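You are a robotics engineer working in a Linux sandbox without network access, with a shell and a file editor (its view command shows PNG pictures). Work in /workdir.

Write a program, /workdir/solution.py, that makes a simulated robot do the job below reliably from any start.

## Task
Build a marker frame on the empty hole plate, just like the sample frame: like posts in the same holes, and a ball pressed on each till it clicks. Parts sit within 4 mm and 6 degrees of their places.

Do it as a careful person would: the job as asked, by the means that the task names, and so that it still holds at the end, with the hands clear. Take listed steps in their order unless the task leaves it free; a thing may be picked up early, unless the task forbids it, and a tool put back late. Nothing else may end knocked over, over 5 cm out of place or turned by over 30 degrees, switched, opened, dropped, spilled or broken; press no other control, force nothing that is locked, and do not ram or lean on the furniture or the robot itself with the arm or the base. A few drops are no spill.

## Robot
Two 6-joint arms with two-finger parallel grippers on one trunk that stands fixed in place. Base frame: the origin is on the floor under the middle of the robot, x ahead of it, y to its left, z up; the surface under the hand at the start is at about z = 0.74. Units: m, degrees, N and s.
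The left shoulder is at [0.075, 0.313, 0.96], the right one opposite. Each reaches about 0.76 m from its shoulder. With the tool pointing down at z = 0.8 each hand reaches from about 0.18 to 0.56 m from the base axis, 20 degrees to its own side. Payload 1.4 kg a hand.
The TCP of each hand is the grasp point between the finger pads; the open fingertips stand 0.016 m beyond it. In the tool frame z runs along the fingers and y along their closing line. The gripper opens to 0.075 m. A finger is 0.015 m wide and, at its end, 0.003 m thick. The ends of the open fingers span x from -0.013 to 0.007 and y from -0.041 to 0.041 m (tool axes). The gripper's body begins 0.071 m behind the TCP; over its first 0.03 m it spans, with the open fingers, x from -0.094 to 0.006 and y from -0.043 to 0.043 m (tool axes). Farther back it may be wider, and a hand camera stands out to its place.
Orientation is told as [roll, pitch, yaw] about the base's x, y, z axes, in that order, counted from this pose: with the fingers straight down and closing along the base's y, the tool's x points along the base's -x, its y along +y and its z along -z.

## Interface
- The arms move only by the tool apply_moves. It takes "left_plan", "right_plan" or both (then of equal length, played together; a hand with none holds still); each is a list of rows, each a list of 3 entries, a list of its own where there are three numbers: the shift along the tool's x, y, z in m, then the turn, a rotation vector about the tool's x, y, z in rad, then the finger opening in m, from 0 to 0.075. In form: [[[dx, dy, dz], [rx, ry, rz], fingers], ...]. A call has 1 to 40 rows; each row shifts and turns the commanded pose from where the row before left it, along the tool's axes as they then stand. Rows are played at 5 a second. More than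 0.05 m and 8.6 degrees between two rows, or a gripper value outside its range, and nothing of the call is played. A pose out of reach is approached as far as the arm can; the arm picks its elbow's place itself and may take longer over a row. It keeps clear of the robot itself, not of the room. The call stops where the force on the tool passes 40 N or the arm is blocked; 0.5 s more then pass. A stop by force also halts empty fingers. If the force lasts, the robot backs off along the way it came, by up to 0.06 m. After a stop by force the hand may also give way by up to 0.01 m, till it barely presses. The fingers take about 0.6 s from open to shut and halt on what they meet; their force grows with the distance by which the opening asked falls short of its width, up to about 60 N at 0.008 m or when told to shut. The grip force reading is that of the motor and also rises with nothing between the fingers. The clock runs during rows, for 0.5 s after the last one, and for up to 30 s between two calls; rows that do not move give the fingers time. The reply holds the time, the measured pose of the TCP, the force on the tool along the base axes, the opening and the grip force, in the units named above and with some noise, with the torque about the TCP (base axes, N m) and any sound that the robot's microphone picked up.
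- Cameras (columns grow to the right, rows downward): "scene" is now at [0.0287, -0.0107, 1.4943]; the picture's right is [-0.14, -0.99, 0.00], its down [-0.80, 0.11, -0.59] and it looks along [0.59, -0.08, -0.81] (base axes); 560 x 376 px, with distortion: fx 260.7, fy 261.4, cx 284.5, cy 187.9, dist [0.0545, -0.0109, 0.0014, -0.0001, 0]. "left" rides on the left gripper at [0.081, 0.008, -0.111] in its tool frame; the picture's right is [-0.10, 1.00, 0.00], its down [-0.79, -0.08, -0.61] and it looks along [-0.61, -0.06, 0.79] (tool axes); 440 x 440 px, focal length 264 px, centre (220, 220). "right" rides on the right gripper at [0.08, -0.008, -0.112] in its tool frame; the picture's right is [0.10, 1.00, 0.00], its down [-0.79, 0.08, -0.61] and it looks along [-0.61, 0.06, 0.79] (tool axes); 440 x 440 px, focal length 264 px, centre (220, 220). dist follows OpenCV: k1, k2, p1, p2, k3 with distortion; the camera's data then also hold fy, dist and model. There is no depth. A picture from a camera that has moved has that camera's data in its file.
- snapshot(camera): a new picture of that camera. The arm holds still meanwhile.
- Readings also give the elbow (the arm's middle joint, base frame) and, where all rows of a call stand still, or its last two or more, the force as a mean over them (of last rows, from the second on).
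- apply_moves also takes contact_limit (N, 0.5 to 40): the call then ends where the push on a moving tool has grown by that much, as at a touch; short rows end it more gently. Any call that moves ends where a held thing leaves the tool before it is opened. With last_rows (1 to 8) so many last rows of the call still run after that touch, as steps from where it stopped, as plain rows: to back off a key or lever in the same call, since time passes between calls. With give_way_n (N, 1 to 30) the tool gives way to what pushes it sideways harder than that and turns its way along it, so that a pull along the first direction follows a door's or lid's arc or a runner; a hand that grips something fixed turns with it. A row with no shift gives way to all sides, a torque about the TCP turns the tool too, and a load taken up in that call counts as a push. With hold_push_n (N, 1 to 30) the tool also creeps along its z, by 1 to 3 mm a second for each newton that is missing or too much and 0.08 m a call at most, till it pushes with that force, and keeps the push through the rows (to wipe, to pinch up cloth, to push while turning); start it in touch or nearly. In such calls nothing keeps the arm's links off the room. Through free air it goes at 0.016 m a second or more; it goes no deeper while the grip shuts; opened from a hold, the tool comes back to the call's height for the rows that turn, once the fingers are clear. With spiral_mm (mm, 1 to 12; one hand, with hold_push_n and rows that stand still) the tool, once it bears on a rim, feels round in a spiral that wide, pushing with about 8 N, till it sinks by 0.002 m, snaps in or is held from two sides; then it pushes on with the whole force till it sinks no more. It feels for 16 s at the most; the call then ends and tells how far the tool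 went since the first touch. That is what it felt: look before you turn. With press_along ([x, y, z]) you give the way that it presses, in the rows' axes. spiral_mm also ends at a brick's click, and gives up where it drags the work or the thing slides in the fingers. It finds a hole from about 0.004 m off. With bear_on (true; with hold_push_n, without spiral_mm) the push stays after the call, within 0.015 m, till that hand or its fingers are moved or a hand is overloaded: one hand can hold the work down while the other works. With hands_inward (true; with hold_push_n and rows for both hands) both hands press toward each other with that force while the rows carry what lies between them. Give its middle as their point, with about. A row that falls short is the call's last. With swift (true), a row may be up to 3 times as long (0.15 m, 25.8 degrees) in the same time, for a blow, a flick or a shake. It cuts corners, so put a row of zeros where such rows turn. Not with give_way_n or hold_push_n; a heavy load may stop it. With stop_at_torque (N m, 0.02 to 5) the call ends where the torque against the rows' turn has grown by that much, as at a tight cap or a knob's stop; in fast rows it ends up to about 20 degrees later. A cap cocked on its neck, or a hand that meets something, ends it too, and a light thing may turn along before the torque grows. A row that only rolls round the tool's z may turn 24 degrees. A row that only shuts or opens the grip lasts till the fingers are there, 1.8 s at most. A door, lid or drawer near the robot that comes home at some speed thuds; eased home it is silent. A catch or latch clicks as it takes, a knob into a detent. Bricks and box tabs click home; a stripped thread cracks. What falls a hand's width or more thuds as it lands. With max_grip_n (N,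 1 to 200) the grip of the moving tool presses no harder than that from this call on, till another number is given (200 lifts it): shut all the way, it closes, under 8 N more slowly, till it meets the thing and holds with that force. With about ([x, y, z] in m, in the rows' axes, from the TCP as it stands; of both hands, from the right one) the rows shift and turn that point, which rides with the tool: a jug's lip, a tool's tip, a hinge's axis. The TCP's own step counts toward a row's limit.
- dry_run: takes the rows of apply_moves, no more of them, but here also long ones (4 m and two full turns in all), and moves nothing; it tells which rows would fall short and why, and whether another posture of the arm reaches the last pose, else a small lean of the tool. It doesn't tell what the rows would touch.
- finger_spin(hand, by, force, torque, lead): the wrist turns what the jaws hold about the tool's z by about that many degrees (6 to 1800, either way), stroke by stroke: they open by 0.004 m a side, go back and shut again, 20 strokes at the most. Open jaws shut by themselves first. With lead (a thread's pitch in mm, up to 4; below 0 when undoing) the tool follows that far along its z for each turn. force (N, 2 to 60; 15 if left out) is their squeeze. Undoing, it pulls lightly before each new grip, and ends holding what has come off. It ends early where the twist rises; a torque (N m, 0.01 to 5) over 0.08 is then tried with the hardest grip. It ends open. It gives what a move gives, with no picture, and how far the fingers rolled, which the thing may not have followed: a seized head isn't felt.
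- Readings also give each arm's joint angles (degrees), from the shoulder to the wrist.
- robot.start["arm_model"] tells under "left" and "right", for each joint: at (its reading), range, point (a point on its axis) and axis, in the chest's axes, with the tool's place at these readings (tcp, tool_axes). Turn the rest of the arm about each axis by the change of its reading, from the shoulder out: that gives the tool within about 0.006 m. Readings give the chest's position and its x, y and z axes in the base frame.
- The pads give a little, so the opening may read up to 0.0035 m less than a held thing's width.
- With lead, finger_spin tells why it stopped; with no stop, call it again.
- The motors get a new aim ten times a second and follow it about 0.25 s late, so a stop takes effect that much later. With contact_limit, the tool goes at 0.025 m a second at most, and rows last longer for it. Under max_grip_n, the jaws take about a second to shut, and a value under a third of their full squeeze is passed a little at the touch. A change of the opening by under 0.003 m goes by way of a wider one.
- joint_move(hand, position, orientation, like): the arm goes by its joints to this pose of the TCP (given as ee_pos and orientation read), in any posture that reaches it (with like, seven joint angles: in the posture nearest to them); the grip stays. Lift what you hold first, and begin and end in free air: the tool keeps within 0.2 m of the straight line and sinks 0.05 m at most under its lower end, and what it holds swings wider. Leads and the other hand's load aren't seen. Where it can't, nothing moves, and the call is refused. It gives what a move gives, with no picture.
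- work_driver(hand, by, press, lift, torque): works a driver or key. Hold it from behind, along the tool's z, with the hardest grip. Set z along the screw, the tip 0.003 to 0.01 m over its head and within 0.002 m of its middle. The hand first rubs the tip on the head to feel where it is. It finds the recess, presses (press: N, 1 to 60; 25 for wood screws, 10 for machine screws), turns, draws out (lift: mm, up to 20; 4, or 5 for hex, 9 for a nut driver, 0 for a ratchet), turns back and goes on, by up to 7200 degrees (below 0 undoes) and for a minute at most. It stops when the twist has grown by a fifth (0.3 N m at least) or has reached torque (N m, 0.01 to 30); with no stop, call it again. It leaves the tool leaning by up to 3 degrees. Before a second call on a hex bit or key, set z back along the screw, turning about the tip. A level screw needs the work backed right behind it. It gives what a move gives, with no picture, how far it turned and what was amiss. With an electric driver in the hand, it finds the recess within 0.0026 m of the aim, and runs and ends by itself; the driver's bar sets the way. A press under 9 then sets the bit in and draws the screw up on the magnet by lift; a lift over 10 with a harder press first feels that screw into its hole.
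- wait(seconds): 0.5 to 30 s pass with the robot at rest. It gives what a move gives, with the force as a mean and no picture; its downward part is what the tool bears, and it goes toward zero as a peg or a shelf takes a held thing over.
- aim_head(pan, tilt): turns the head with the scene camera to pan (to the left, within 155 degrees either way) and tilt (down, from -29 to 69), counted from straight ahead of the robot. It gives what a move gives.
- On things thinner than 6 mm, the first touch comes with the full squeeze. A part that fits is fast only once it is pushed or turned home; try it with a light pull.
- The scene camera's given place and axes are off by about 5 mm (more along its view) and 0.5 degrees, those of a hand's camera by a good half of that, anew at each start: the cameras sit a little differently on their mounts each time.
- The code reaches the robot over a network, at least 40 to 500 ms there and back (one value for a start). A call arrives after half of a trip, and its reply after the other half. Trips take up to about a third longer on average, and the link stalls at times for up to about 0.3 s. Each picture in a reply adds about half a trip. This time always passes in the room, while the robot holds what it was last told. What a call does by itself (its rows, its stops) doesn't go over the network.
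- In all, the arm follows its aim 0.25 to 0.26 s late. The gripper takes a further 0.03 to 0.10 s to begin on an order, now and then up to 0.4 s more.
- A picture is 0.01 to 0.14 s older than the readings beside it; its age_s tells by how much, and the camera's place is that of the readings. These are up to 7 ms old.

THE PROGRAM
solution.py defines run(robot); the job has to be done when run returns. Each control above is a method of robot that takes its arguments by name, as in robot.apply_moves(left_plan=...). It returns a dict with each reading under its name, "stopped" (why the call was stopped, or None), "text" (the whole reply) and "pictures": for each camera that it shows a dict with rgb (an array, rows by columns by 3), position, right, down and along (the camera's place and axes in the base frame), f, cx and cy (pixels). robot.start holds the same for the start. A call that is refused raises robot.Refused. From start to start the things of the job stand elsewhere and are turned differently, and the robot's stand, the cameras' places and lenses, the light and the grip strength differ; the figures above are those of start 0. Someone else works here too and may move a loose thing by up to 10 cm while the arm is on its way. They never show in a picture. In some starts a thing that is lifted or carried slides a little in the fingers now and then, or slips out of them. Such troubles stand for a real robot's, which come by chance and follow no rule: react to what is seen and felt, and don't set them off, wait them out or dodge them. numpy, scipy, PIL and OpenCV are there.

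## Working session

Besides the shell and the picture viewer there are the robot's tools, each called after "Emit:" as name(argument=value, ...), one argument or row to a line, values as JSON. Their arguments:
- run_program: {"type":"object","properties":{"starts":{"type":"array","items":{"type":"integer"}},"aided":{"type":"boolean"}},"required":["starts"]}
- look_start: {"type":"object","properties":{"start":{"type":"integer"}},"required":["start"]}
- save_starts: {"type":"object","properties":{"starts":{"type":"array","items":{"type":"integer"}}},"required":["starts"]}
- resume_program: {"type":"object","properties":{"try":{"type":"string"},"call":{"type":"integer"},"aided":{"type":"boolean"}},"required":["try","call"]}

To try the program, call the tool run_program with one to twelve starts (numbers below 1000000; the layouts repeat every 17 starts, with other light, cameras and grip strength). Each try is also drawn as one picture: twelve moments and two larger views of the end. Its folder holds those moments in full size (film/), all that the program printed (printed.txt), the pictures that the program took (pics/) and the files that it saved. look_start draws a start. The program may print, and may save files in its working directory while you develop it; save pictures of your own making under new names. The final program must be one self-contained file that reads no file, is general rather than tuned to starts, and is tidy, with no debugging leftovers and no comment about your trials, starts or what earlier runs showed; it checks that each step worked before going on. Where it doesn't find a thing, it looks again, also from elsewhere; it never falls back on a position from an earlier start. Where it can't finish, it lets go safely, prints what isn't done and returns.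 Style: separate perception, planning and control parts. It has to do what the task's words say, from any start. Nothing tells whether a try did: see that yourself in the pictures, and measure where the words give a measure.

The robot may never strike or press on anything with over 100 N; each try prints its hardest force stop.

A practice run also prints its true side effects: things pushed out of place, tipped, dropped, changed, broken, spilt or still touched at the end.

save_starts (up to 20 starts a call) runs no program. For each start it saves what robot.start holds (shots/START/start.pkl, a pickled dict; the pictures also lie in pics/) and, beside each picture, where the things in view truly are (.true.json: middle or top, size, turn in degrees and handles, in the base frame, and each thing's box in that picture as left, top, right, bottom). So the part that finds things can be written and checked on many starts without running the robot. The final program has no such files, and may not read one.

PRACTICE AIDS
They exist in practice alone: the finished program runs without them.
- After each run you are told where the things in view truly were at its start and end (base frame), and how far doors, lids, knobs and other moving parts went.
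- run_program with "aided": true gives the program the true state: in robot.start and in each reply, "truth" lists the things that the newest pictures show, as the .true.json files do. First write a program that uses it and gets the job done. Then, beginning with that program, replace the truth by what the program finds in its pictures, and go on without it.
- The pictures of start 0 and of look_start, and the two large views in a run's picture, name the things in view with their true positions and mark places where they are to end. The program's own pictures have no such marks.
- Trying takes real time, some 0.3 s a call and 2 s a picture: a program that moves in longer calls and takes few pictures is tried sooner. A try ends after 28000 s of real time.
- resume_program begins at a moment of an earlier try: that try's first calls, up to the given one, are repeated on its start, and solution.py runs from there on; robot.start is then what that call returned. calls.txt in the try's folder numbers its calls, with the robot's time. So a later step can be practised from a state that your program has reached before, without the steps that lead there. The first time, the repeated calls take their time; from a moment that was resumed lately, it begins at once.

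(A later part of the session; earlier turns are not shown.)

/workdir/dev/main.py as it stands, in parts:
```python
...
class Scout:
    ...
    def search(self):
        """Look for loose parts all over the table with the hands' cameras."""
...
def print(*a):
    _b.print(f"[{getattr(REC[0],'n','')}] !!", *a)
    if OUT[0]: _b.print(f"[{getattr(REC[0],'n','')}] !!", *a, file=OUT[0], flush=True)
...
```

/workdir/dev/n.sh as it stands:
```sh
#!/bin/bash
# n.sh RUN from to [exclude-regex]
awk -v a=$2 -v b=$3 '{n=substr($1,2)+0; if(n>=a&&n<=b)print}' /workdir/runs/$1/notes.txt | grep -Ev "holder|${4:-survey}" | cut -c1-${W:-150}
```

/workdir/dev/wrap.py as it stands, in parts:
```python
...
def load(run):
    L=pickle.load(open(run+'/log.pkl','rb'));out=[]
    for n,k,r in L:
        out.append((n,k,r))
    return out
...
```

```bash
cd /workdir; dev/n.sh 018_start1 628 650 "survey| plate " | awk '{printf "%s %s %s %s %s | ", $1,$3,$4,$5,$6}'; echo; echo;  dev/n.sh 018_start1 682 700 "survey| plate " | awk '{printf "%s %s %s %s %s | ", $1,$3,$4,$5,$6}'; echo; echo; dev/n.sh 018_start1 866 910 "survey| plate |held|post" | awk '{printf "%s %s %s %s %s | ", $1,$3,$4,$5,$6}'; echo; echo; dev/n.sh 018_start1 240 308 "survey| plate |held|post" | cut -c1-100 | head -70
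```

```text
[628] 1.00 0.95 b@[ 251.2 | [630]r 0.69 b@[ 252.1 -148.4 | [630]r [13.88 -8.05 2.52]  | [631]r [18.7 -7.81 -0.33]  | [632]r [23.55 -5.43 -0.05]  | [633]r [27.79 -3.88 -0.05]  | [635]r 0.76 b@[ 251.9 -148. | [635]r [32.45 -6.14 0.02]  | [636]r [36.51 -3.38 -0.59]  | [637]r [39.9 -2.88 -0.59]  | [638]r [42.3 -2.88 -0.9 ] | [640]r 0.69 b@[ 251.7 -148.3 | [640]r [46.63 -4.73 -0.12]  | [641]r [50.87 -1.37 -0.83]  | [642]r [ 9.08 -15.9 -0.72] | [643]r [ 13.17 -12.12 -0.84] | [645]r 0.69 b@[ 251.9 -148.2 | [645]r [18.18 -9.88 0.15]  | [646]r [22.73 -6.79 -0.43]  | [647]r [27.2 -2.96 -0.77]  | [648]r [31.81 -1.53 -1.18]  | [650] the fingers missed the | 

[682] 0.69 0.72 b@[ 513.7 | [684]r 0.74 b@[ 514.1 -194.9 | [684]r [ 9.96 -7.32 0.71] | [685]r [11.1 0.37 1.11]  | [686]r [12.17 -2.95 0.99]  | [687]r [13.14 -1.12 0.95]  | [689]r 0.77 b@[ 514.1 -194.9 | [689]r [-1.12 -7.32 -0.21]  | [690]r [17.36 -9.21 0.08]  | [691]r [19.39 -3.82 -0.05]  | [692]r [20.14 1.74 -0.05]  | [694]r 0.71 b@[ 514. -194.5 | [694]r [-1.37 -5.24 -0.73]  | [695]r [13.79 -5.8 -0.64]  | [696]r [14.57 0.63 -0.84]  | [697]r [-1.81 -3.18 -1.05]  | [699]r 0.00 b@[ 513.7 -194.5 | [699] the ball has moved | 

[869]r [10.22 -1.84 -0.76]  | [870]r [21.74 7.13 -2.47]  | [871]r [35.17 -5.76 -0.75]  | [872]r [52.07 13.77 -0.91]  | [874]r [71.21 2.78 0.37]  | [875]r [88.32 2.78 -0.73]  | [876]r [107.86 5.53 -1.03]  | [877]r [127.32 6.79 -0.54]  | [878]r None t: 1561.8  | [879]r [140.89 21.48 0.59]  | [881]r [141.18 23.63 0.78]  | [882]r [139.09 20.29 0.39]  | [883]r [145.32 30.32 0.54]  | [885]r [138.54 18.77 0.9 ] | [886]r [141.51 23.11 0.05]  | [887]r [141.25 22.8 -0.06]  | [888]r [144.03 26.29 0.33]  | [890]r [143.64 24.92 -0.09]  | [891]r [141.61 23.05 -0.74]  | [892]r [145.15 27.71 -1.02]  | [893]r [145.31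 27.86 -1.03]  | [895]r [140.96 21.81 0.91]  | [896]r [139.05 19.73 -0.72]  | [897]r [144.34 26.8 -0.85]  | [898]r [136.72 17.35 0.23]  | [900]r [133.87 12.49 0.8 ] | [901]r [129.09 7.1 -0.12]  | [902]r [124.51 2.03 -0.64]  | [903]r [123.88 1.72 -0.87]  | [905]r [124.82 2.35 1.25]  | [906]r [120.54 -1.7 -0.41]  | [907]r [122.9 13.03 -0.68]  | [908]r [123.11 2.72 -0.8 ] | [909] [('hole p', [0.435, -0.064, | [910]r [-12.62 -11.96 -23.75] F=[-2. | 

[240] MOVE -1 b@[ 642.  -283.5  760. ] ball at D3 30.00 1.89 True None 
[242] study 1.00 0.66 b@[ 637.2 -284.   760. ] 
[244]r at 0.72 b@[ 638.5 -282.8  760. ] [-1.45 -0.09  0.64] 
[244]r steer [-1.59 -1.35 -1.12] 
[245]r steer [-2.04 -1.6  -0.24] 
[246]r at 0.73 b@[ 638.7 -283.3  760. ] [-1.55 -0.09  0.68] 
[246]r steer [-1.56 -1.29  0.22] 
[247]r gripped [-3.44 -0.1   3.15] [-1.  0.  4.]  F=[1. 1. 0.] w=22.9 
[252]r steer [ 9.74 -5.08  1.52] 
[253]r steer [ 8.64  4.74 -0.4 ] 
[254]r steer [ 9.08 -1.38 -0.9 ] 
[255]r steer [ 8.99  1.06 -0.27] 
[257]r steer [ 9.65 -0.58  1.18] 
[258]r steer [ 8.86  0.54 -0.66] 
[259]r steer [ 9.78 -0.86 -0.22] 
[260]r steer [ 8.92  0.44 -1.55] 
[261]r steer [ 9.24  0.37 -0.14] 
[262]r steer [ 9.81 -0.77  1.4 ] 
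[263]r steer [ 9.03  0.42 -0.92] 
[264]r steer [ 9.16  0.3  -0.06] 
[265]r steer [ 9.84 -0.65  1.06] 
[266]r steer [ 9.14  0.52 -1.16] 
[267]r steer [ 9.16  0.56 -0.61] 
[268]r steer [ 9.88 -0.73  1.05] 
[269]r steer [ 9.33  0.41 -0.78] 
[270]r steer [10.   -1.08 -0.12] 
[271]r steer [ 8.94  0.15 -1.03] 
[272]r steer [ 8.84  0.25 -0.45] 
[273]r steer [10.02 -1.13  1.23] 
[274]r steer [ 9.1   1.51 -1.22] 
[275]r steer [ 9.47 -1.26 -0.07] 
[276]r steer [ 9.56 -1.25 -0.76] 
[277]       truth [('hole p', [0.435, -0.064, 0.75], 0), ('medium', [0.466, 0.026, 0.779], 0), ('mar
[278]r dipped [ 2.58  0.67 -1.31]  F=[-1. -1.  4.] w=22.9 
[279]r gap [-2.03  0.18  9.08]  F=[-1. -1.  4.] w=22.9 
[280]r pushed 5 [ 1.26  1.11 -3.58]  F=[2. 0. 8.] w=22.9 
[282]r gap [-1.92  0.29  9.16]  F=[-0. -0.  1.] w=22.9 
[282]       truth [('hole p', [0.435, -0.064, 0.75], 0), ('medium', [0.467, 0.027, 0.779], 3), ('mar
[286]r steer [ 7.97 -5.25  1.48] 
[287]r steer [ 6.67  3.52 -0.58] 
[288]r steer [ 7.06 -0.95 -1.04] 
[289]r steer [ 7.01 -0.98 -0.67] 
[291]r steer [ 8.14 -2.2   0.63] 
[292]r steer [7.29 2.24 0.1 ] 
[293]r steer [7.37 0.45 0.14] 
[294]r steer [ 8.09 -0.2   0.45] 
[294]       truth [('hole p', [0.435, -0.064, 0.75], 0), ('medium', [0.466, 0.026, 0.779], 0), ('mar
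[295]r dipped [ 2.35  1.42 -1.5 ]  F=[ 0. -0.  4.] w=22.9 
[296]r gap [-0.42  1.15  8.74]  F=[ 0. -0.  4.] w=22.9 
[297]r pushed 5 [ 0.03 -0.84 -6.24]  F=[ 0. -1.  5.] w=22.9 
[299]r gap [ 0.19 -0.71  5.9 ]  F=[-1. -0.  1.] w=22.9 
[300]r pushed 9 [-1.9  -2.28 -0.16]  F=[1. 0. 9.] w=22.9 
[301]r pushed 14 [-1.86 -3.17 -6.07]  F=[ 2.  1. 14.] w=22.9 snap
[303]r gap [ 0.66  0.33 -0.21]  F=[-1. -1. -0.] w=22.9 
[303]       truth [('hole p', [0.435, -0.064, 0.75], 0), ('medium', [0.465, 0.026, 0.779], 0), ('mar
[308] MOVE 1 b@[610.5   8.5 760. ] ball at D1 39.00 3.04 True None 
```

```bash
cd /workdir; grep -n STOPPED runs/018_start*/notes.txt | cut -c1-150; sed -n '433,442p;876,881p' runs/018_start1/calls.txt | cut -c1-260; python3 - <<'E'
import pickle,collections,re
L=pickle.load(open('runs/018_start2/log.pkl','rb'))
c=collections.Counter()
for n,k,r in L:
    if isinstance(r,dict):
        for l in r.get('text','').split('\n'):
            if not re.match(r'(t|left_|right_|chest|head)',l): c[n,re.sub(r'[-\d.]+','#',l)[:200]]+=1
for k,v in c.most_common(20):print(v,k)
E
dev/n.sh 018_start1 395 620 survey | grep -E "dipped|pushed 18" | cut -c1-70 | tr '\n' '|'
```

```text
runs/018_start1/notes.txt:420:[332]l STOPPED stopped in row 5 (left hand): the arm was blocked; the commanded pose is now the measured one t: 566.3
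runs/018_start1/notes.txt:1156:[878]r STOPPED None t: 1561.8
runs/018_start14/notes.txt:611:[498]l STOPPED stopped in row 5 (left hand): the arm was blocked; the commanded pose is now the measured one t: 955.2
runs/018_start14/notes.txt:617:[500]l STOPPED stopped in row 6 (left hand): the arm was blocked; the commanded pose is now the measured one t: 958.5
433 742.3 s apply_moves
434 742.4 s snapshot
435 744.2 s apply_moves
436 745.7 s apply_moves
437 747.1 s apply_moves
438 748.1 s apply_moves
439 748.1 s snapshot
440 750.2 s apply_moves
441 750.3 s snapshot
442 755.1 s apply_moves
876 1559.5 s apply_moves
877 1560.8 s apply_moves
878 1561.8 s apply_moves
879 1561.9 s snapshot
880 1563.0 s joint_move
881 1564.2 s apply_moves
172 ('apply_moves', "left joints allow a turn about the tool's z of: [#, #]")
98 ('apply_moves', "right joints allow a turn about the tool's z of: [#, #]")
6 ('apply_moves', 'heard: snap')
[433]r dipped [ -5.21  -5.61 -19.92]  F=[ 1. -0. -2.] w=22.3 |[437]r pushed 18 [-41.16 -34.65 -79.11]  F=[-0.  1. 10.] w=22.3 |[450]r dipped [ -6.46  -5.96 -22.14]  F=[-0.  2. -2.] w=22.3 |[454]r pushed 18 [-41.83 -34.67 -79.23]  F=[ 0. -0. 12.] w=22.3 |[463]r dipped [ -5.7   -6.1  -21.92]  F=[ 1.  0. -0.] w=22.3 |[467]r pushed 18 [-39.35 -32.57 -79.66]  F=[-0.  0. 12.] w=22.3 |[489]r dipped [ -6.32  -5.71 -21.97]  F=[ 0.  0. -0.] w=22.3 |[493]r pushed 18 [-40.37 -33.54 -79.84]  F=[ 0. -1. 12.] w=22.3 |[507]r dipped [ -6.39  -6.16 -23.  ]  F=[ 1.  1. -0.] w=22.1 |[511]r pushed 18 [-39.61 -33.04 -79.9 ]  F=[-0. -1. 10.] w=22.1 |[531]r dipped [ -6.55  -5.43 -21.58]  F=[0. 1. 0.] w=22.1 |[535]r pushed 18 [-38.78 -32.3  -79.62]  F=[ 1.  0. 10.] w=22.1 |[552]r dipped [ -5.67  -6.16 -22.09]  F=[-0.  1. -1.] w=21.8 |[556]r pushed 18 [-40.68 -33.98 -80.02]  F=[-0. -1. 12.]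 w=21.8 |[570]r dipped [ -5.72  -5.67 -21.17]  F=[ 1.  1. -1.] w=21.8 |[574]r pushed 18 [-41.05 -34.03 -79.69]  F=[ 0.  0. 11.] w=21.8 |[589]r dipped [ -6.12  -6.46 -22.62]  F=[ 1.  1. -1.] w=22.0 |[593]r pushed 18 [-38.88 -32.59 -80.08]  F=[-0. -0. 12.] w=22.0 |[607]r dipped [ -6.2   -6.19 -21.09]  F=[ 1.  1. -1.] w=22.0 |[611]r pushed 18 [-40.44 -34.27 -79.7 ]  F=[ 0. -0. 11.] w=22.0 |
```

```bash
cd /workdir; W=330 dev/n.sh 018_start2 250 290 "steer| plate |held|post|at " | grep -E "survey|MOVE|study|!!"; dev/n.sh 018_start14 410 445 "steer|survey" | cut -c1-120 | head -40
```

```text
[255] survey 2 b@[ 514. -322.  760.] b@[496. 128. 760.] b@[636.   24.5 760. ] b@[ 451.5 -216.5  760. ] b@[ 626. -142.  760.] b@[308.5   6.4 780. ] 
[257] !! the ball is not where it was
[264] survey 2 b@[ 514. -322.  760.] b@[636.   24.5 760. ] b@[496. 128. 760.] b@[ 450. -218.  760.] b@[ 626. -142.  760.] b@[308.5   6.4 780. ] 
[266] study 1.00 0.77 b@[ 620.9 -137.2  760. ] 
[286] survey 2 b@[ 450. -218.  760.] b@[496. 128. 760.] b@[636.   24.5 760. ] b@[ 515.5 -323.5  760. ] b@[308.5   6.4 780. ] 
[288] !! the ball is not where it was
[410]r dipped [ 0.1   0.37 -3.58]  F=[-3. -1.  0.] w=22.2 
[411]r plate 10 [-0.14  0.2  -0.87] [-0.06  0.08 -0.  ] 
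[411]r held 0.86 [-0.18 -0.31 -0.08] size cue z 2.80 view 48.34 
[411]r post 0.89 [ 1.59  0.58 -0.02] 
[411]r gap [-1.15 -0.33  6.31]  F=[-3. -1.  0.] w=22.2 
[412]r pushed 9 [-4.5  -0.53 -3.79]  F=[ 2.  1. 10.] w=22.2 snap
[414]r plate 10 [-0.11  0.29 -0.57] [ 0.01  0.06 -0.01] 
[414]r held 0.59 [-0.22  0.07 -0.13] size cue z 2.18 view 47.94 
[414]r post 0.49 [ 0.18 -0.01  0.01] 
[414]r gap [-0.79 -0.26  3.55]  F=[-3. -1. -1.] w=22.2 
[414]       truth [('hole p', [0.553, -0.088, 0.75], 0), ('medium', [0.557, -0.067, 0.782], 1), ('marker', [0.558, -0.06
[419] MOVE -1 b@[398.  -79.5 760. ] ball at A3 36.00 2.64 True None 
[421] study 1.00 0.74 b@[398.8 -74.8 760. ] 
[423]r at 0.66 b@[400.3 -72.2 760. ] [-2.56 -1.76  1.05] 
[425]r at 0.72 b@[400.9 -72.5 760. ] [-2.84 -1.94  1.17] 
[426]r gripped [-0.94 -0.23  3.27] [-1.  0.  4.]  F=[ 1. -0.  1.] w=22.8 
[429]r plate not seen 
[429] !! the plate is not where it was
[435]r plate not seen 
[435] !! the plate is not where it was
[439]r SET DOWN b@[ 400. -100.  760.] 
[441]r held 0.82 [-0.42 -0.03 -0.22] size cue z -1.23 view 63.55 
[442]r down [3.23 0.08 1.74]  F=[-0.  0.  2.] w=22.2 
```

```bash
cd /workdir; for r in 1 2 4 14; do echo "== $r"; python3 - <<E
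import re
cur=None;out=[]
for l in open('runs/018_start$r/notes.txt'):
    n=int(re.match(r'\[(\d+)',l).group(1))
    if ' MOVE ' in l:
        m=re.search(r'MOVE (-?1) (\w)@.* at (\w\d) ([-\d.]+)',l);cur=[f"{'LR'[m.group(1)=='-1']}{m.group(2)}{m.group(3)}/{float(m.group(4)):.0f}",n,0,0,0];out.append(cur)
    elif cur:
        if ' gripped' in l:cur[2]=n
        if ' dipped' in l:
            cur[3]+=1
            if not cur[4]:cur[4]=n
print(' '.join(f'{c[0]}:pick{c[2]-c[1]},line{c[4]-c[2]},dips{c[3]}' for c in out if c[3]))
E
done
```

```text
== 1
== 2
LmD3/0:pick7,line8,dips2 LsA1/10:pick5,line10,dips1 LmB2/15:pick7,line11,dips1 LlC3/10:pick9,line13,dips1 LlA3/20:pick5,line13,dips1 LsD1/20:pick7,line16,dips1 RbD3/20:pick7,line8,dips1 RbA1/30:pick5,line8,dips1 LbC3/10:pick7,line6,dips1 RbA3/10:pick7,line12,dips1 LbB2/42:pick12,line12,dips1 RbD1/0:pick16,line9,dips1
== 4
LmB2/45:pick13,line17,dips2 LmD3/25:pick10,line10,dips1 LlA3/36:pick15,line9,dips1 LlC3/25:pick7,line13,dips1 LsD1/42:pick13,line10,dips1
== 14Traceback (most recent call last):
  File "<stdin>", line 4, in <module>
AttributeError: 'NoneType' object has no attribute 'group'
Traceback (most recent call last):
  File "<stdin>", line 4, in <module>
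AttributeError: 'NoneType' object has no attribute 'group'
```

```bash
cd /workdir; ls; ls dev src runs; wc src/*.py; cat dev/build.sh dev/wrap.py dev/stub_main.py dev/dbg.py
```

```text
dev
pics
runs
shots
solution.py
src
start0
dev:
__pycache__
build.sh
cal.pkl
cal_extract.py
cal_fit.py
cal_fit2.py
col.py
dbg.py
ev_013_start0.pkl
ev_013_start8.pkl
exp1.py
exp2.py
fitfk.py
kin.py
main.py
mont.py
n.sh
pnp0.py
r1.py
r10.py
r11.py
r12.py
r13.py
r2.py
r3.py
r4.py
r5.py
r6.py
r7.py
r8.py
r9.py
reach.py
replay.py
rings0.py
rp.py
sheet.py
src_v1
stiff.py
stub_main.py
t_cal.py
t_choice.py
t_col.py
t_plan.py
t_sample.py
t_scene.py
t_sv.py
tips.py
v
wrap.py

runs:
003_start0
004_start0
005_start0
005_start13
005_start2
005_start8
006_start0
007_start0
008_start0
009_start0
010_start0
011_start0
012_start0
012_start2
012_start8
013_start0
013_start8
014_start8
015_start0
015_start8
018_start1
018_start14
018_start2
018_start4

src:
p0_head.py
p1_kin.py
p2_see.py
p3_plan.py
p3b_choice.py
p4_ctrl.py
p5_job.py
   245   1047   7886 src/p0_head.py
   141    781   6012 src/p1_kin.py
   749   4439  36327 src/p2_see.py
   282   1514  11951 src/p3_plan.py
   170    988   7770 src/p3b_choice.py
   201   1096   9681 src/p4_ctrl.py
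   475   2196  21696 src/p5_job.py
  2263  12061 101323 total
#!/bin/bash
cd /workdir; export LC_ALL=C; cat src/p*.py dev/dbg.py > dev/main.py
import pickle,glob,cv2,os,numpy as np
class Refused(Exception): pass
def load(run):
    L=pickle.load(open(run+'/log.pkl','rb'));out=[]
    for n,k,r in L:
        out.append((n,k,r))
    return out
def pack(r):
    if not isinstance(r,dict) or not r.get('pictures'): return r
    return dict(r,pictures={c:dict(p,rgb=cv2.imencode('.png',p['rgb'],[cv2.IMWRITE_PNG_COMPRESSION,1])[1]) for c,p in r['pictures'].items()})
def unpack(r):
    if not isinstance(r,dict) or not r.get('pictures'): return r
    return dict(r,pictures={c:dict(p,rgb=cv2.imdecode(p['rgb'],1)) for c,p in r['pictures'].items()})
class End(BaseException): pass
class Rec:
    """Records calls; replays the first `upto` calls of an earlier log."""
    def __init__(S,robot,run=None,upto=None):
        S.robot=robot;S.Refused=robot.Refused if robot else Refused
        S.old=load(run) if run else []
        if upto is not None:S.old=S.old[:upto+1]
        S.start=unpack(S.old[0][2]) if S.old else robot.start
        S.log=[('start',{},pack(dict(S.start)))];S.truth=None
    @property
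    def n(S): return len(S.log)-1
    def __getattr__(S,name):
        def f(**k):
            if len(S.log)<len(S.old):
                n,k0,r=S.old[len(S.log)]
                if n!=name: raise End(f'replay diverged at {len(S.log)}: {n} vs {name}')
                S.log.append((n,k0,r));r=unpack(r)
                if isinstance(r,str): raise S.Refused(r)
            else:
                if S.robot is None: raise End('end of log')
                try: r=getattr(S.robot,name)(**k)
                except S.Refused as e:
                    S.log.append((name,k,str(e)));raise
                S.log.append((name,k,pack(r)))
            if r.get('truth') is not None:S.truth=r['truth']
            return r
        return f
    def save(S): pickle.dump(S.log,open('log.pkl','wb'))
import sys,shutil,importlib.util; sys.path.insert(0,'/workdir/dev')
import wrap
def run(robot):
    shutil.copy('/workdir/dev/main.py','main_used.py')
    import main
    R=main.REC[0]=wrap.Rec(robot); main.OUT[0]=open('notes.txt','w')
    try: main.run(R)
    finally: R.save()


# ---- development only
np.set_printoptions(precision=2, suppress=True, linewidth=220)
REC = [None]
import sys as _sys, builtins as _b
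OUT = [None]
def print(*a):
    _b.print(f"[{getattr(REC[0],'n','')}] !!", *a)
    if OUT[0]: _b.print(f"[{getattr(REC[0],'n','')}] !!", *a, file=OUT[0], flush=True)
def _fmt(a):
    if isinstance(a, Part): return f"{a.kind.name[0]}@{np.round(a.origin*1000,1)}" + ("" if a.tilt < 0.01 else f"ax{a.axis}")
    if isinstance(a, (float, np.floating)): return f"{a:.2f}"
    return str(a)
def note(arm, tag, *a):
    R = REC[0]; x = ""
    if R is None: return
    if arm is not None:
        r = arm.reply
        if tag in ('dipped', 'sunk', 'pushed', 'gripped', 'gap', 'down'): x = f" F={np.round(arm.force)} w={arm.width*1000:.1f} {r.get('heard') or ''}"
    _b.print(f"[{getattr(R,'n','')}]{'' if arm is None else arm.name[0]} {tag}", *map(_fmt, a), x, file=OUT[0] or _sys.stdout, flush=True)
def note_truth(arm, slot):
    T = getattr(REC[0], 'truth', None)
    if not T: return
    p = arm.held.moved(arm.pose).middle
    note(None, "      truth", [(t['name'][:6], t['centre'], t['tilt']) for t in T if t['name'] == 'hole plate' or (t['name'].endswith(('post', 'ball')) and norm(np.array(t['centre'][:2]) - p[:2]) < 0.02)], "thought", np.round(p, 4).tolist())
```

```bash
cd /workdir; cat src/p0_head.py src/p1_kin.py
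```

```text
"""Build a marker frame on the empty hole plate, like the sample frame.

The head camera tells roughly where things are.  The hand cameras measure them
exactly; the white rings of the plate also show how far each hand truly is
from where its motors say.  Every part is then picked, measured in the fingers,
lined up over its hole or stud and pressed home, and the result is looked at.

Sections: geometry, things, kinematics, perception, planning, control, the job.
Lengths are in metres and angles in radians.
"""
from dataclasses import dataclass, field, replace
from functools import cached_property, lru_cache

import cv2
import numpy as np
from scipy.optimize import least_squares, linear_sum_assignment
from scipy.spatial.transform import Rotation

# =============================================================================
# Geometry
# =============================================================================

MM = 0.001
DEG = np.pi / 180
UP = np.array([0.0, 0.0, 1.0])
X, Y, Z = range(3)


def norm(v):
    return np.linalg.norm(v, axis=-1)


def unit(v):
    return v / np.maximum(norm(v), 1e-12)[..., None]


def dot(a, b):
    return np.sum(a * b, axis=-1)


def ramp(value, low, high):
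    """0 at low, 1 at high, level beyond them."""
    return np.clip((value - low) / (high - low), 0, 1)


def angle_between(a, b):
    return np.arccos(np.clip(dot(unit(a), unit(b)), -1, 1))


def heading(angle):
    """Level unit vectors at these angles from the x axis."""
    angle = np.asarray(angle, float)
    return np.stack([np.cos(angle), np.sin(angle), np.zeros_like(angle)], -1)


def turn(vector):
    return Rotation.from_rotvec(vector).as_matrix()


def turn_vector(matrix):
    return Rotation.from_matrix(matrix).as_rotvec()


def turn_about(axis, angle):
    """Rotation matrices about one coordinate axis, for any array of angles."""
    angle = np.asarray(angle, float)
    j, k = (axis + 1) % 3, (axis + 2) % 3
    matrix = np.zeros(angle.shape + (3, 3))
    matrix[..., axis, axis] = 1
    matrix[..., j, j] = matrix[..., k, k] = np.cos(angle)
    matrix[..., k, j] = np.sin(angle)
    matrix[..., j, k] = -np.sin(angle)
    return matrix


def turn_between(a, b):
    """The smallest rotation that takes direction a to direction b."""
    return turn(unit(np.cross(a, b)) * angle_between(a, b))


def across(axis):
    """Two unit vectors at right angles to the axis and to each other."""
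    first = unit(np.cross([0.0, 1.0, 0.0] if abs(axis[Y]) < 0.9 else UP, axis))
    return first, np.cross(axis, first)


def grid_of(*ranges):
    """All combinations of the given values, one to a row."""
    return np.stack(np.meshgrid(*ranges, indexing="ij"), -1).reshape(-1, len(ranges))


def spread(reach, step):
    count = int(round(reach / step))
    return np.arange(-count, count + 1) * step


@dataclass(frozen=True)
class Pose:
    """A rigid placement, or an array of them."""
    rot: np.ndarray
    pos: np.ndarray

    def __matmul__(self, other):
        return Pose(self.rot @ other.rot, self.place(other.pos))

    def __getitem__(self, index):
        return Pose(self.rot[index], self.pos[index])

    def place(self, points):
        return self.pos + np.einsum("...ij,...j->...i", self.rot, points)

    def place_all(self, points):
        """Every point under every pose."""
        return self.pos[..., None, :] + points @ np.swapaxes(self.rot, -1, -2)

    def inverse(self):
        back = np.swapaxes(self.rot, -1, -2)
        return Pose(back, -np.einsum("...ij,...j->...i", back, self.pos))

    def shifted(self, shift):
        pos = self.pos + shift
        return Pose(np.broadcast_to(self.rot, pos.shape + (3,)), pos)

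    def turned(self, rot, about):
        return Pose(rot @ self.rot, about + rot @ (self.pos - about))

    @property
    def yaw(self):
        return np.arctan2(self.rot[..., Y, X], self.rot[..., X, X])


def level_pose(x, y, z, yaw):
    return Pose(turn_about(Z, yaw), np.stack(np.broadcast_arrays(x, y, z), -1).astype(float))


# =============================================================================
# Things
# =============================================================================

TABLE_Z = 0.74
PLATE_Z = TABLE_Z + 20 * MM
WORK_AREA = np.array([[0.21, -0.53], [0.93, 0.53]])

# The plate's frame lies on its top, amid the holes, x along the lettered side.
HOLES = np.array([[(i - 1.5) * 0.05, (j - 1) * 0.05, 0] for j in range(3) for i in range(4)])
HOLE_NAMES = [letter + digit for digit in "123" for letter in "ABCD"]
RING_RADIUS = 7.28 * MM
PLATE_MIDDLE = np.array([-5, -4, 0]) * MM
PLATE_HALF = np.array([101, 76]) * MM
CORNER_MARK = np.array([-96.5, -72, 0]) * MM
HOLDER_HALF = np.array([64, 47]) * MM
HOLDER_NESTS = grid_of([-42, 0, 42], [-25, 25], [0]) * MM
PEG_HOLDER_Z, HOLE_HOLDER_Z = TABLE_Z + 12 * MM, TABLE_Z + 20 * MM

STUD_LENGTH, STUD_RADIUS = 9 * MM, 2.5 * MM
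SOCKET_RADIUS = 7 * MM


@dataclass(frozen=True)
class Kind:
    """A sort of part.  Its origin is a post's shoulder or a ball's middle."""
    name: str
    colour: str
    radius: float
    body: float      # length of the coloured body above the origin
    below: float     # from the origin down to the foot's or socket's end
    stroke: float    # how far it travels from first entering to being home

    @property
    def above(self):
        return self.body + STUD_LENGTH if self.body else self.radius


BALL = Kind("ball", "pale", 12 * MM, 0.0, 20 * MM, STUD_LENGTH)
POSTS = tuple(Kind(name + " post", colour, 6.5 * MM, body * MM, 15 * MM, 15 * MM)
              for name, colour, body in
              (("short", "red", 26), ("medium", "yellow", 44), ("long", "blue", 62)))
LYING_BALL_TILT = 73 * DEG


@dataclass(frozen=True, eq=False)
class Part:
    kind: Kind
    origin: np.ndarray
    axis: np.ndarray = field(default_factory=UP.copy)

    def at(self, height):
        return self.origin + height * self.axis

    def moved(self, pose):
        return Part(self.kind, pose.place(self.origin), pose.rot @ self.axis)

    @property
    def middle(self):
        return self.at(self.kind.body / 2)

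    @property
    def tip(self):
        """The end that goes first into the hole or onto the stud."""
        return self.at(-self.kind.below)

    @property
    def tilt(self):
        return angle_between(self.axis, UP)

    @property
    def upright(self):
        return self.tilt < 20 * DEG


def seated(kind, plate, hole, post_kind=None):
    """A part as it sits when home: a post in the hole, or a ball on that post."""
    height = post_kind.body + BALL.below if kind is BALL else 0.0
    return Part(kind, HOLES[hole] + height * UP).moved(plate)


def covers(pose, half, points, margin=0.0):
    """Whether points lie over the rectangle of this half size about the pose."""
    local = pose.inverse().place(points)
    return np.all(np.abs(local[..., :2]) < half + margin, axis=-1)


def plate_middle(plate):
    return Pose(plate.rot, plate.place(PLATE_MIDDLE))


# The fingers in the tool frame: wedges with one edge along z.
FINGER_TIP = np.array([4.5, 1.5, 16.0]) * MM   # y counts from the inner face
FINGER_NEAR_X = 7 * MM
FINGER_Z = np.array([-70, -48, -6, 8, 16]) * MM
FINGER_FAR_X = np.array([-76, -54, -17, -7, 1]) * MM
FINGER_THICKNESS = np.array([24, 22.5, 6.5, 4, 3]) * MM
FULL_OPENING = 75 * MM


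def inside_hand(points, opening, margin):
    """Whether points of the tool frame lie in the fingers or the gripper's body."""
    x, y, z = points[..., X], np.abs(points[..., Y]) - opening / 2, points[..., Z]
    finger = ((z < FINGER_Z[-1] + margin) & (y > -margin)
              & (y < np.interp(z, FINGER_Z, FINGER_THICKNESS) + margin)
              & (x > np.interp(z, FINGER_Z, FINGER_FAR_X) - margin))
    body = (z < -58 * MM) & (np.abs(points[..., Y]) < max(opening / 2 + 28 * MM, 48 * MM))
    return (finger | body) & (x < FINGER_NEAR_X + margin) & (x > -0.1)


# =============================================================================
# Kinematics
# =============================================================================

SIDES = {"left": 1, "right": -1}
TOOL_DOWN = np.diag([-1.0, 1.0, -1.0])
SHOULDER = np.array([0.06, 0.3, 0.9593])
SHOULDER_OFFSET, UPPER_ARM, WRIST = 0.02, 0.264, 0.0742
FOREARM, FOREARM_BEND = np.hypot(0.245, 0.06), np.arctan2(0.06, 0.245)
WRIST_TO_TCP = np.array([0.044, 0.0, 0.1657])
JOINT_RANGE = np.array([[-100, -25, 34, -80, 12, -110], [110, 100, 166, 82, 168, 110]]) * DEG


def tool_rotation(tilt, yaw):
    """Fingers closing level, leaning by tilt so that they point along yaw."""
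    return turn_about(Z, yaw) @ turn_about(Y, -np.asarray(tilt)) @ TOOL_DOWN


def shoulder_of(side):
    return SHOULDER * [1, side, 1]


def bearing(side, point):
    """Direction of a point as seen from the shoulder."""
    offset = point - shoulder_of(side)
    return np.arctan2(offset[..., Y], offset[..., X])


def forward(q, side):
    """Tool pose for joint angles (the wrist's yaw reads 90 degrees when straight)."""
    upper = q[..., 1]
    fore = upper + q[..., 2] - FOREARM_BEND
    pitch = q[..., 1:4].sum(-1)
    out = (SHOULDER_OFFSET + UPPER_ARM * np.sin(upper) + FOREARM * np.sin(fore)
           + WRIST * np.sin(pitch))
    high = UPPER_ARM * np.cos(upper) + FOREARM * np.cos(fore) + WRIST * np.cos(pitch)
    swing = -side * q[..., 0]
    rot = (turn_about(Z, swing) @ turn_about(Y, pitch)
           @ turn_about(X, -side * (q[..., 4] - np.pi / 2)) @ turn_about(Z, -side * q[..., 5]))
    wrist = shoulder_of(side) + heading(swing) * out[..., None] + UP * high[..., None]
    return Pose(rot, wrist + rot @ WRIST_TO_TCP)


def inverse(pose, side):
    """Joint angles for tool poses; NaN where the arm is too short."""
    wrist = pose.pos - pose.rot @ WRIST_TO_TCP - shoulder_of(side)
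    swing = np.arctan2(wrist[..., Y], wrist[..., X])
    rot = turn_about(Z, -swing) @ pose.rot
    pitch = np.arctan2(rot[..., X, Z], rot[..., Z, Z]) % (2 * np.pi)
    yaw = np.arcsin(np.clip(-rot[..., Y, Z], -1, 1))
    roll = np.arctan2(rot[..., Y, X], rot[..., Y, Y])
    out = norm(wrist[..., :2]) - SHOULDER_OFFSET - WRIST * np.sin(pitch)
    high = wrist[..., Z] - WRIST * np.cos(pitch)
    cosine = (out ** 2 + high ** 2 - UPPER_ARM ** 2 - FOREARM ** 2) / (2 * UPPER_ARM * FOREARM)
    bend = np.arccos(np.where(np.abs(cosine) <= 1, cosine, np.nan))
    upper = np.arctan2(out, high) - np.arctan2(FOREARM * np.sin(bend),
                                               UPPER_ARM + FOREARM * np.cos(bend))
    elbow = bend + FOREARM_BEND
    return np.stack([-side * swing, upper, elbow, pitch - upper - elbow,
                     np.pi / 2 - side * yaw, -side * roll], -1)


def in_range(q, slack=0.0):
    return np.all((q > JOINT_RANGE[0] - slack) & (q < JOINT_RANGE[1] + slack), axis=-1)


def jacobian(q, side, point):
    """How a point of the tool frame moves, and the tool turns, with each joint."""
    step = 1e-5
    here, there = forward(q, side), forward(q + step * np.eye(6), side)
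    return np.vstack([(there.place(point) - here.place(point)).T,
                      turn_vector(there.rot @ here.rot.T).T]) / step


def blend(q, joint_doubt, pose, turn_doubt, side):
    """The joint angles that agree best with rough ones and with a reading of the tool's pose."""
    here = forward(q, side)
    doubt = np.repeat([0.08 * MM, turn_doubt], 3)
    slopes = jacobian(q, side, np.zeros(3)) / doubt[:, None]
    miss = np.concatenate([pose.pos - here.pos, turn_vector(pose.rot @ here.rot.T)]) / doubt
    return q + np.linalg.solve(slopes.T @ slopes + np.eye(6) / joint_doubt ** 2, slopes.T @ miss)


def weight_torques(q):
    """Rough torques (N m) of the arm's own weight on its six joints."""
    upper = np.sin(q[..., 1])
    fore = np.sin(q[..., 1] + q[..., 2] - FOREARM_BEND)
    pitch, yaw = q[..., 1:4].sum(-1), q[..., 4] - np.pi / 2
    wrist = np.sin(pitch) * (0.87 + 0.62 * np.cos(yaw))
    elbow = wrist + 4.9 * fore
    none = np.zeros_like(upper)
    return np.stack([none, elbow + 8.3 * upper, elbow, wrist,
                     0.62 * np.cos(pitch) * np.sin(yaw), none], -1)


def sliding_lag(q):
    """How far the aims lie ahead of joints that slide back, and of joints that slide forth."""
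    load = np.abs(weight_torques(q)) * [0, 1, 0, 0, 0, 0]
    return (([0.6, 0.6, 1.4, 1.35, 1.1, 0.9] + 0.14 * load) * DEG,
            ([0.6, 0.5, 0.85, 1.45, 1.05, 0.85] + 0.11 * load) * DEG)


@dataclass(frozen=True)
class ArmModel:
    """How the true tool pose follows from what the motors read."""
    side: int
    values: np.ndarray

    # Joint zeros, sag per N m, the shoulder's shift and lean, the tool's shift and turn.
    SPREAD = np.concatenate([np.array([0.6, 0.6, 0.5, 2.2, 1.8, 2.0]) * DEG,
                             np.array([0.04, 0.08, 0.25, 0.25]) * DEG,
                             np.array([7, 4, 2.5]) * MM, np.array([0.4, 0.4]) * DEG,
                             np.full(3, 1.0 * MM), np.full(3, 0.25 * DEG)])

    @classmethod
    def typical(cls, side):
        values = np.zeros(len(cls.SPREAD))
        values[6:10] = np.array([0.02, 0.07, 0.35, 0.3]) * DEG
        values[13:15] = np.array([0.4 * side, -0.7]) * DEG
        return cls(side, values)

    @cached_property
    def mount(self):
        rot, shoulder = turn([*self.values[13:15], 0]), shoulder_of(self.side)
        return Pose(rot, shoulder - rot @ shoulder + self.values[10:13])

    @cached_property
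    def flange(self):
        return Pose(turn(self.values[18:21]), self.values[15:18])

    def joint_errors(self, q):
        return self.values[:6] + weight_torques(q) * np.r_[0, self.values[6:10], 0]

    def pose(self, q):
        return self.mount @ forward(q + self.joint_errors(q), self.side) @ self.flange

    def joints(self, pose):
        true = inverse(self.mount.inverse() @ pose @ self.flange.inverse(), self.side)
        return true - self.joint_errors(true - self.joint_errors(true))
```

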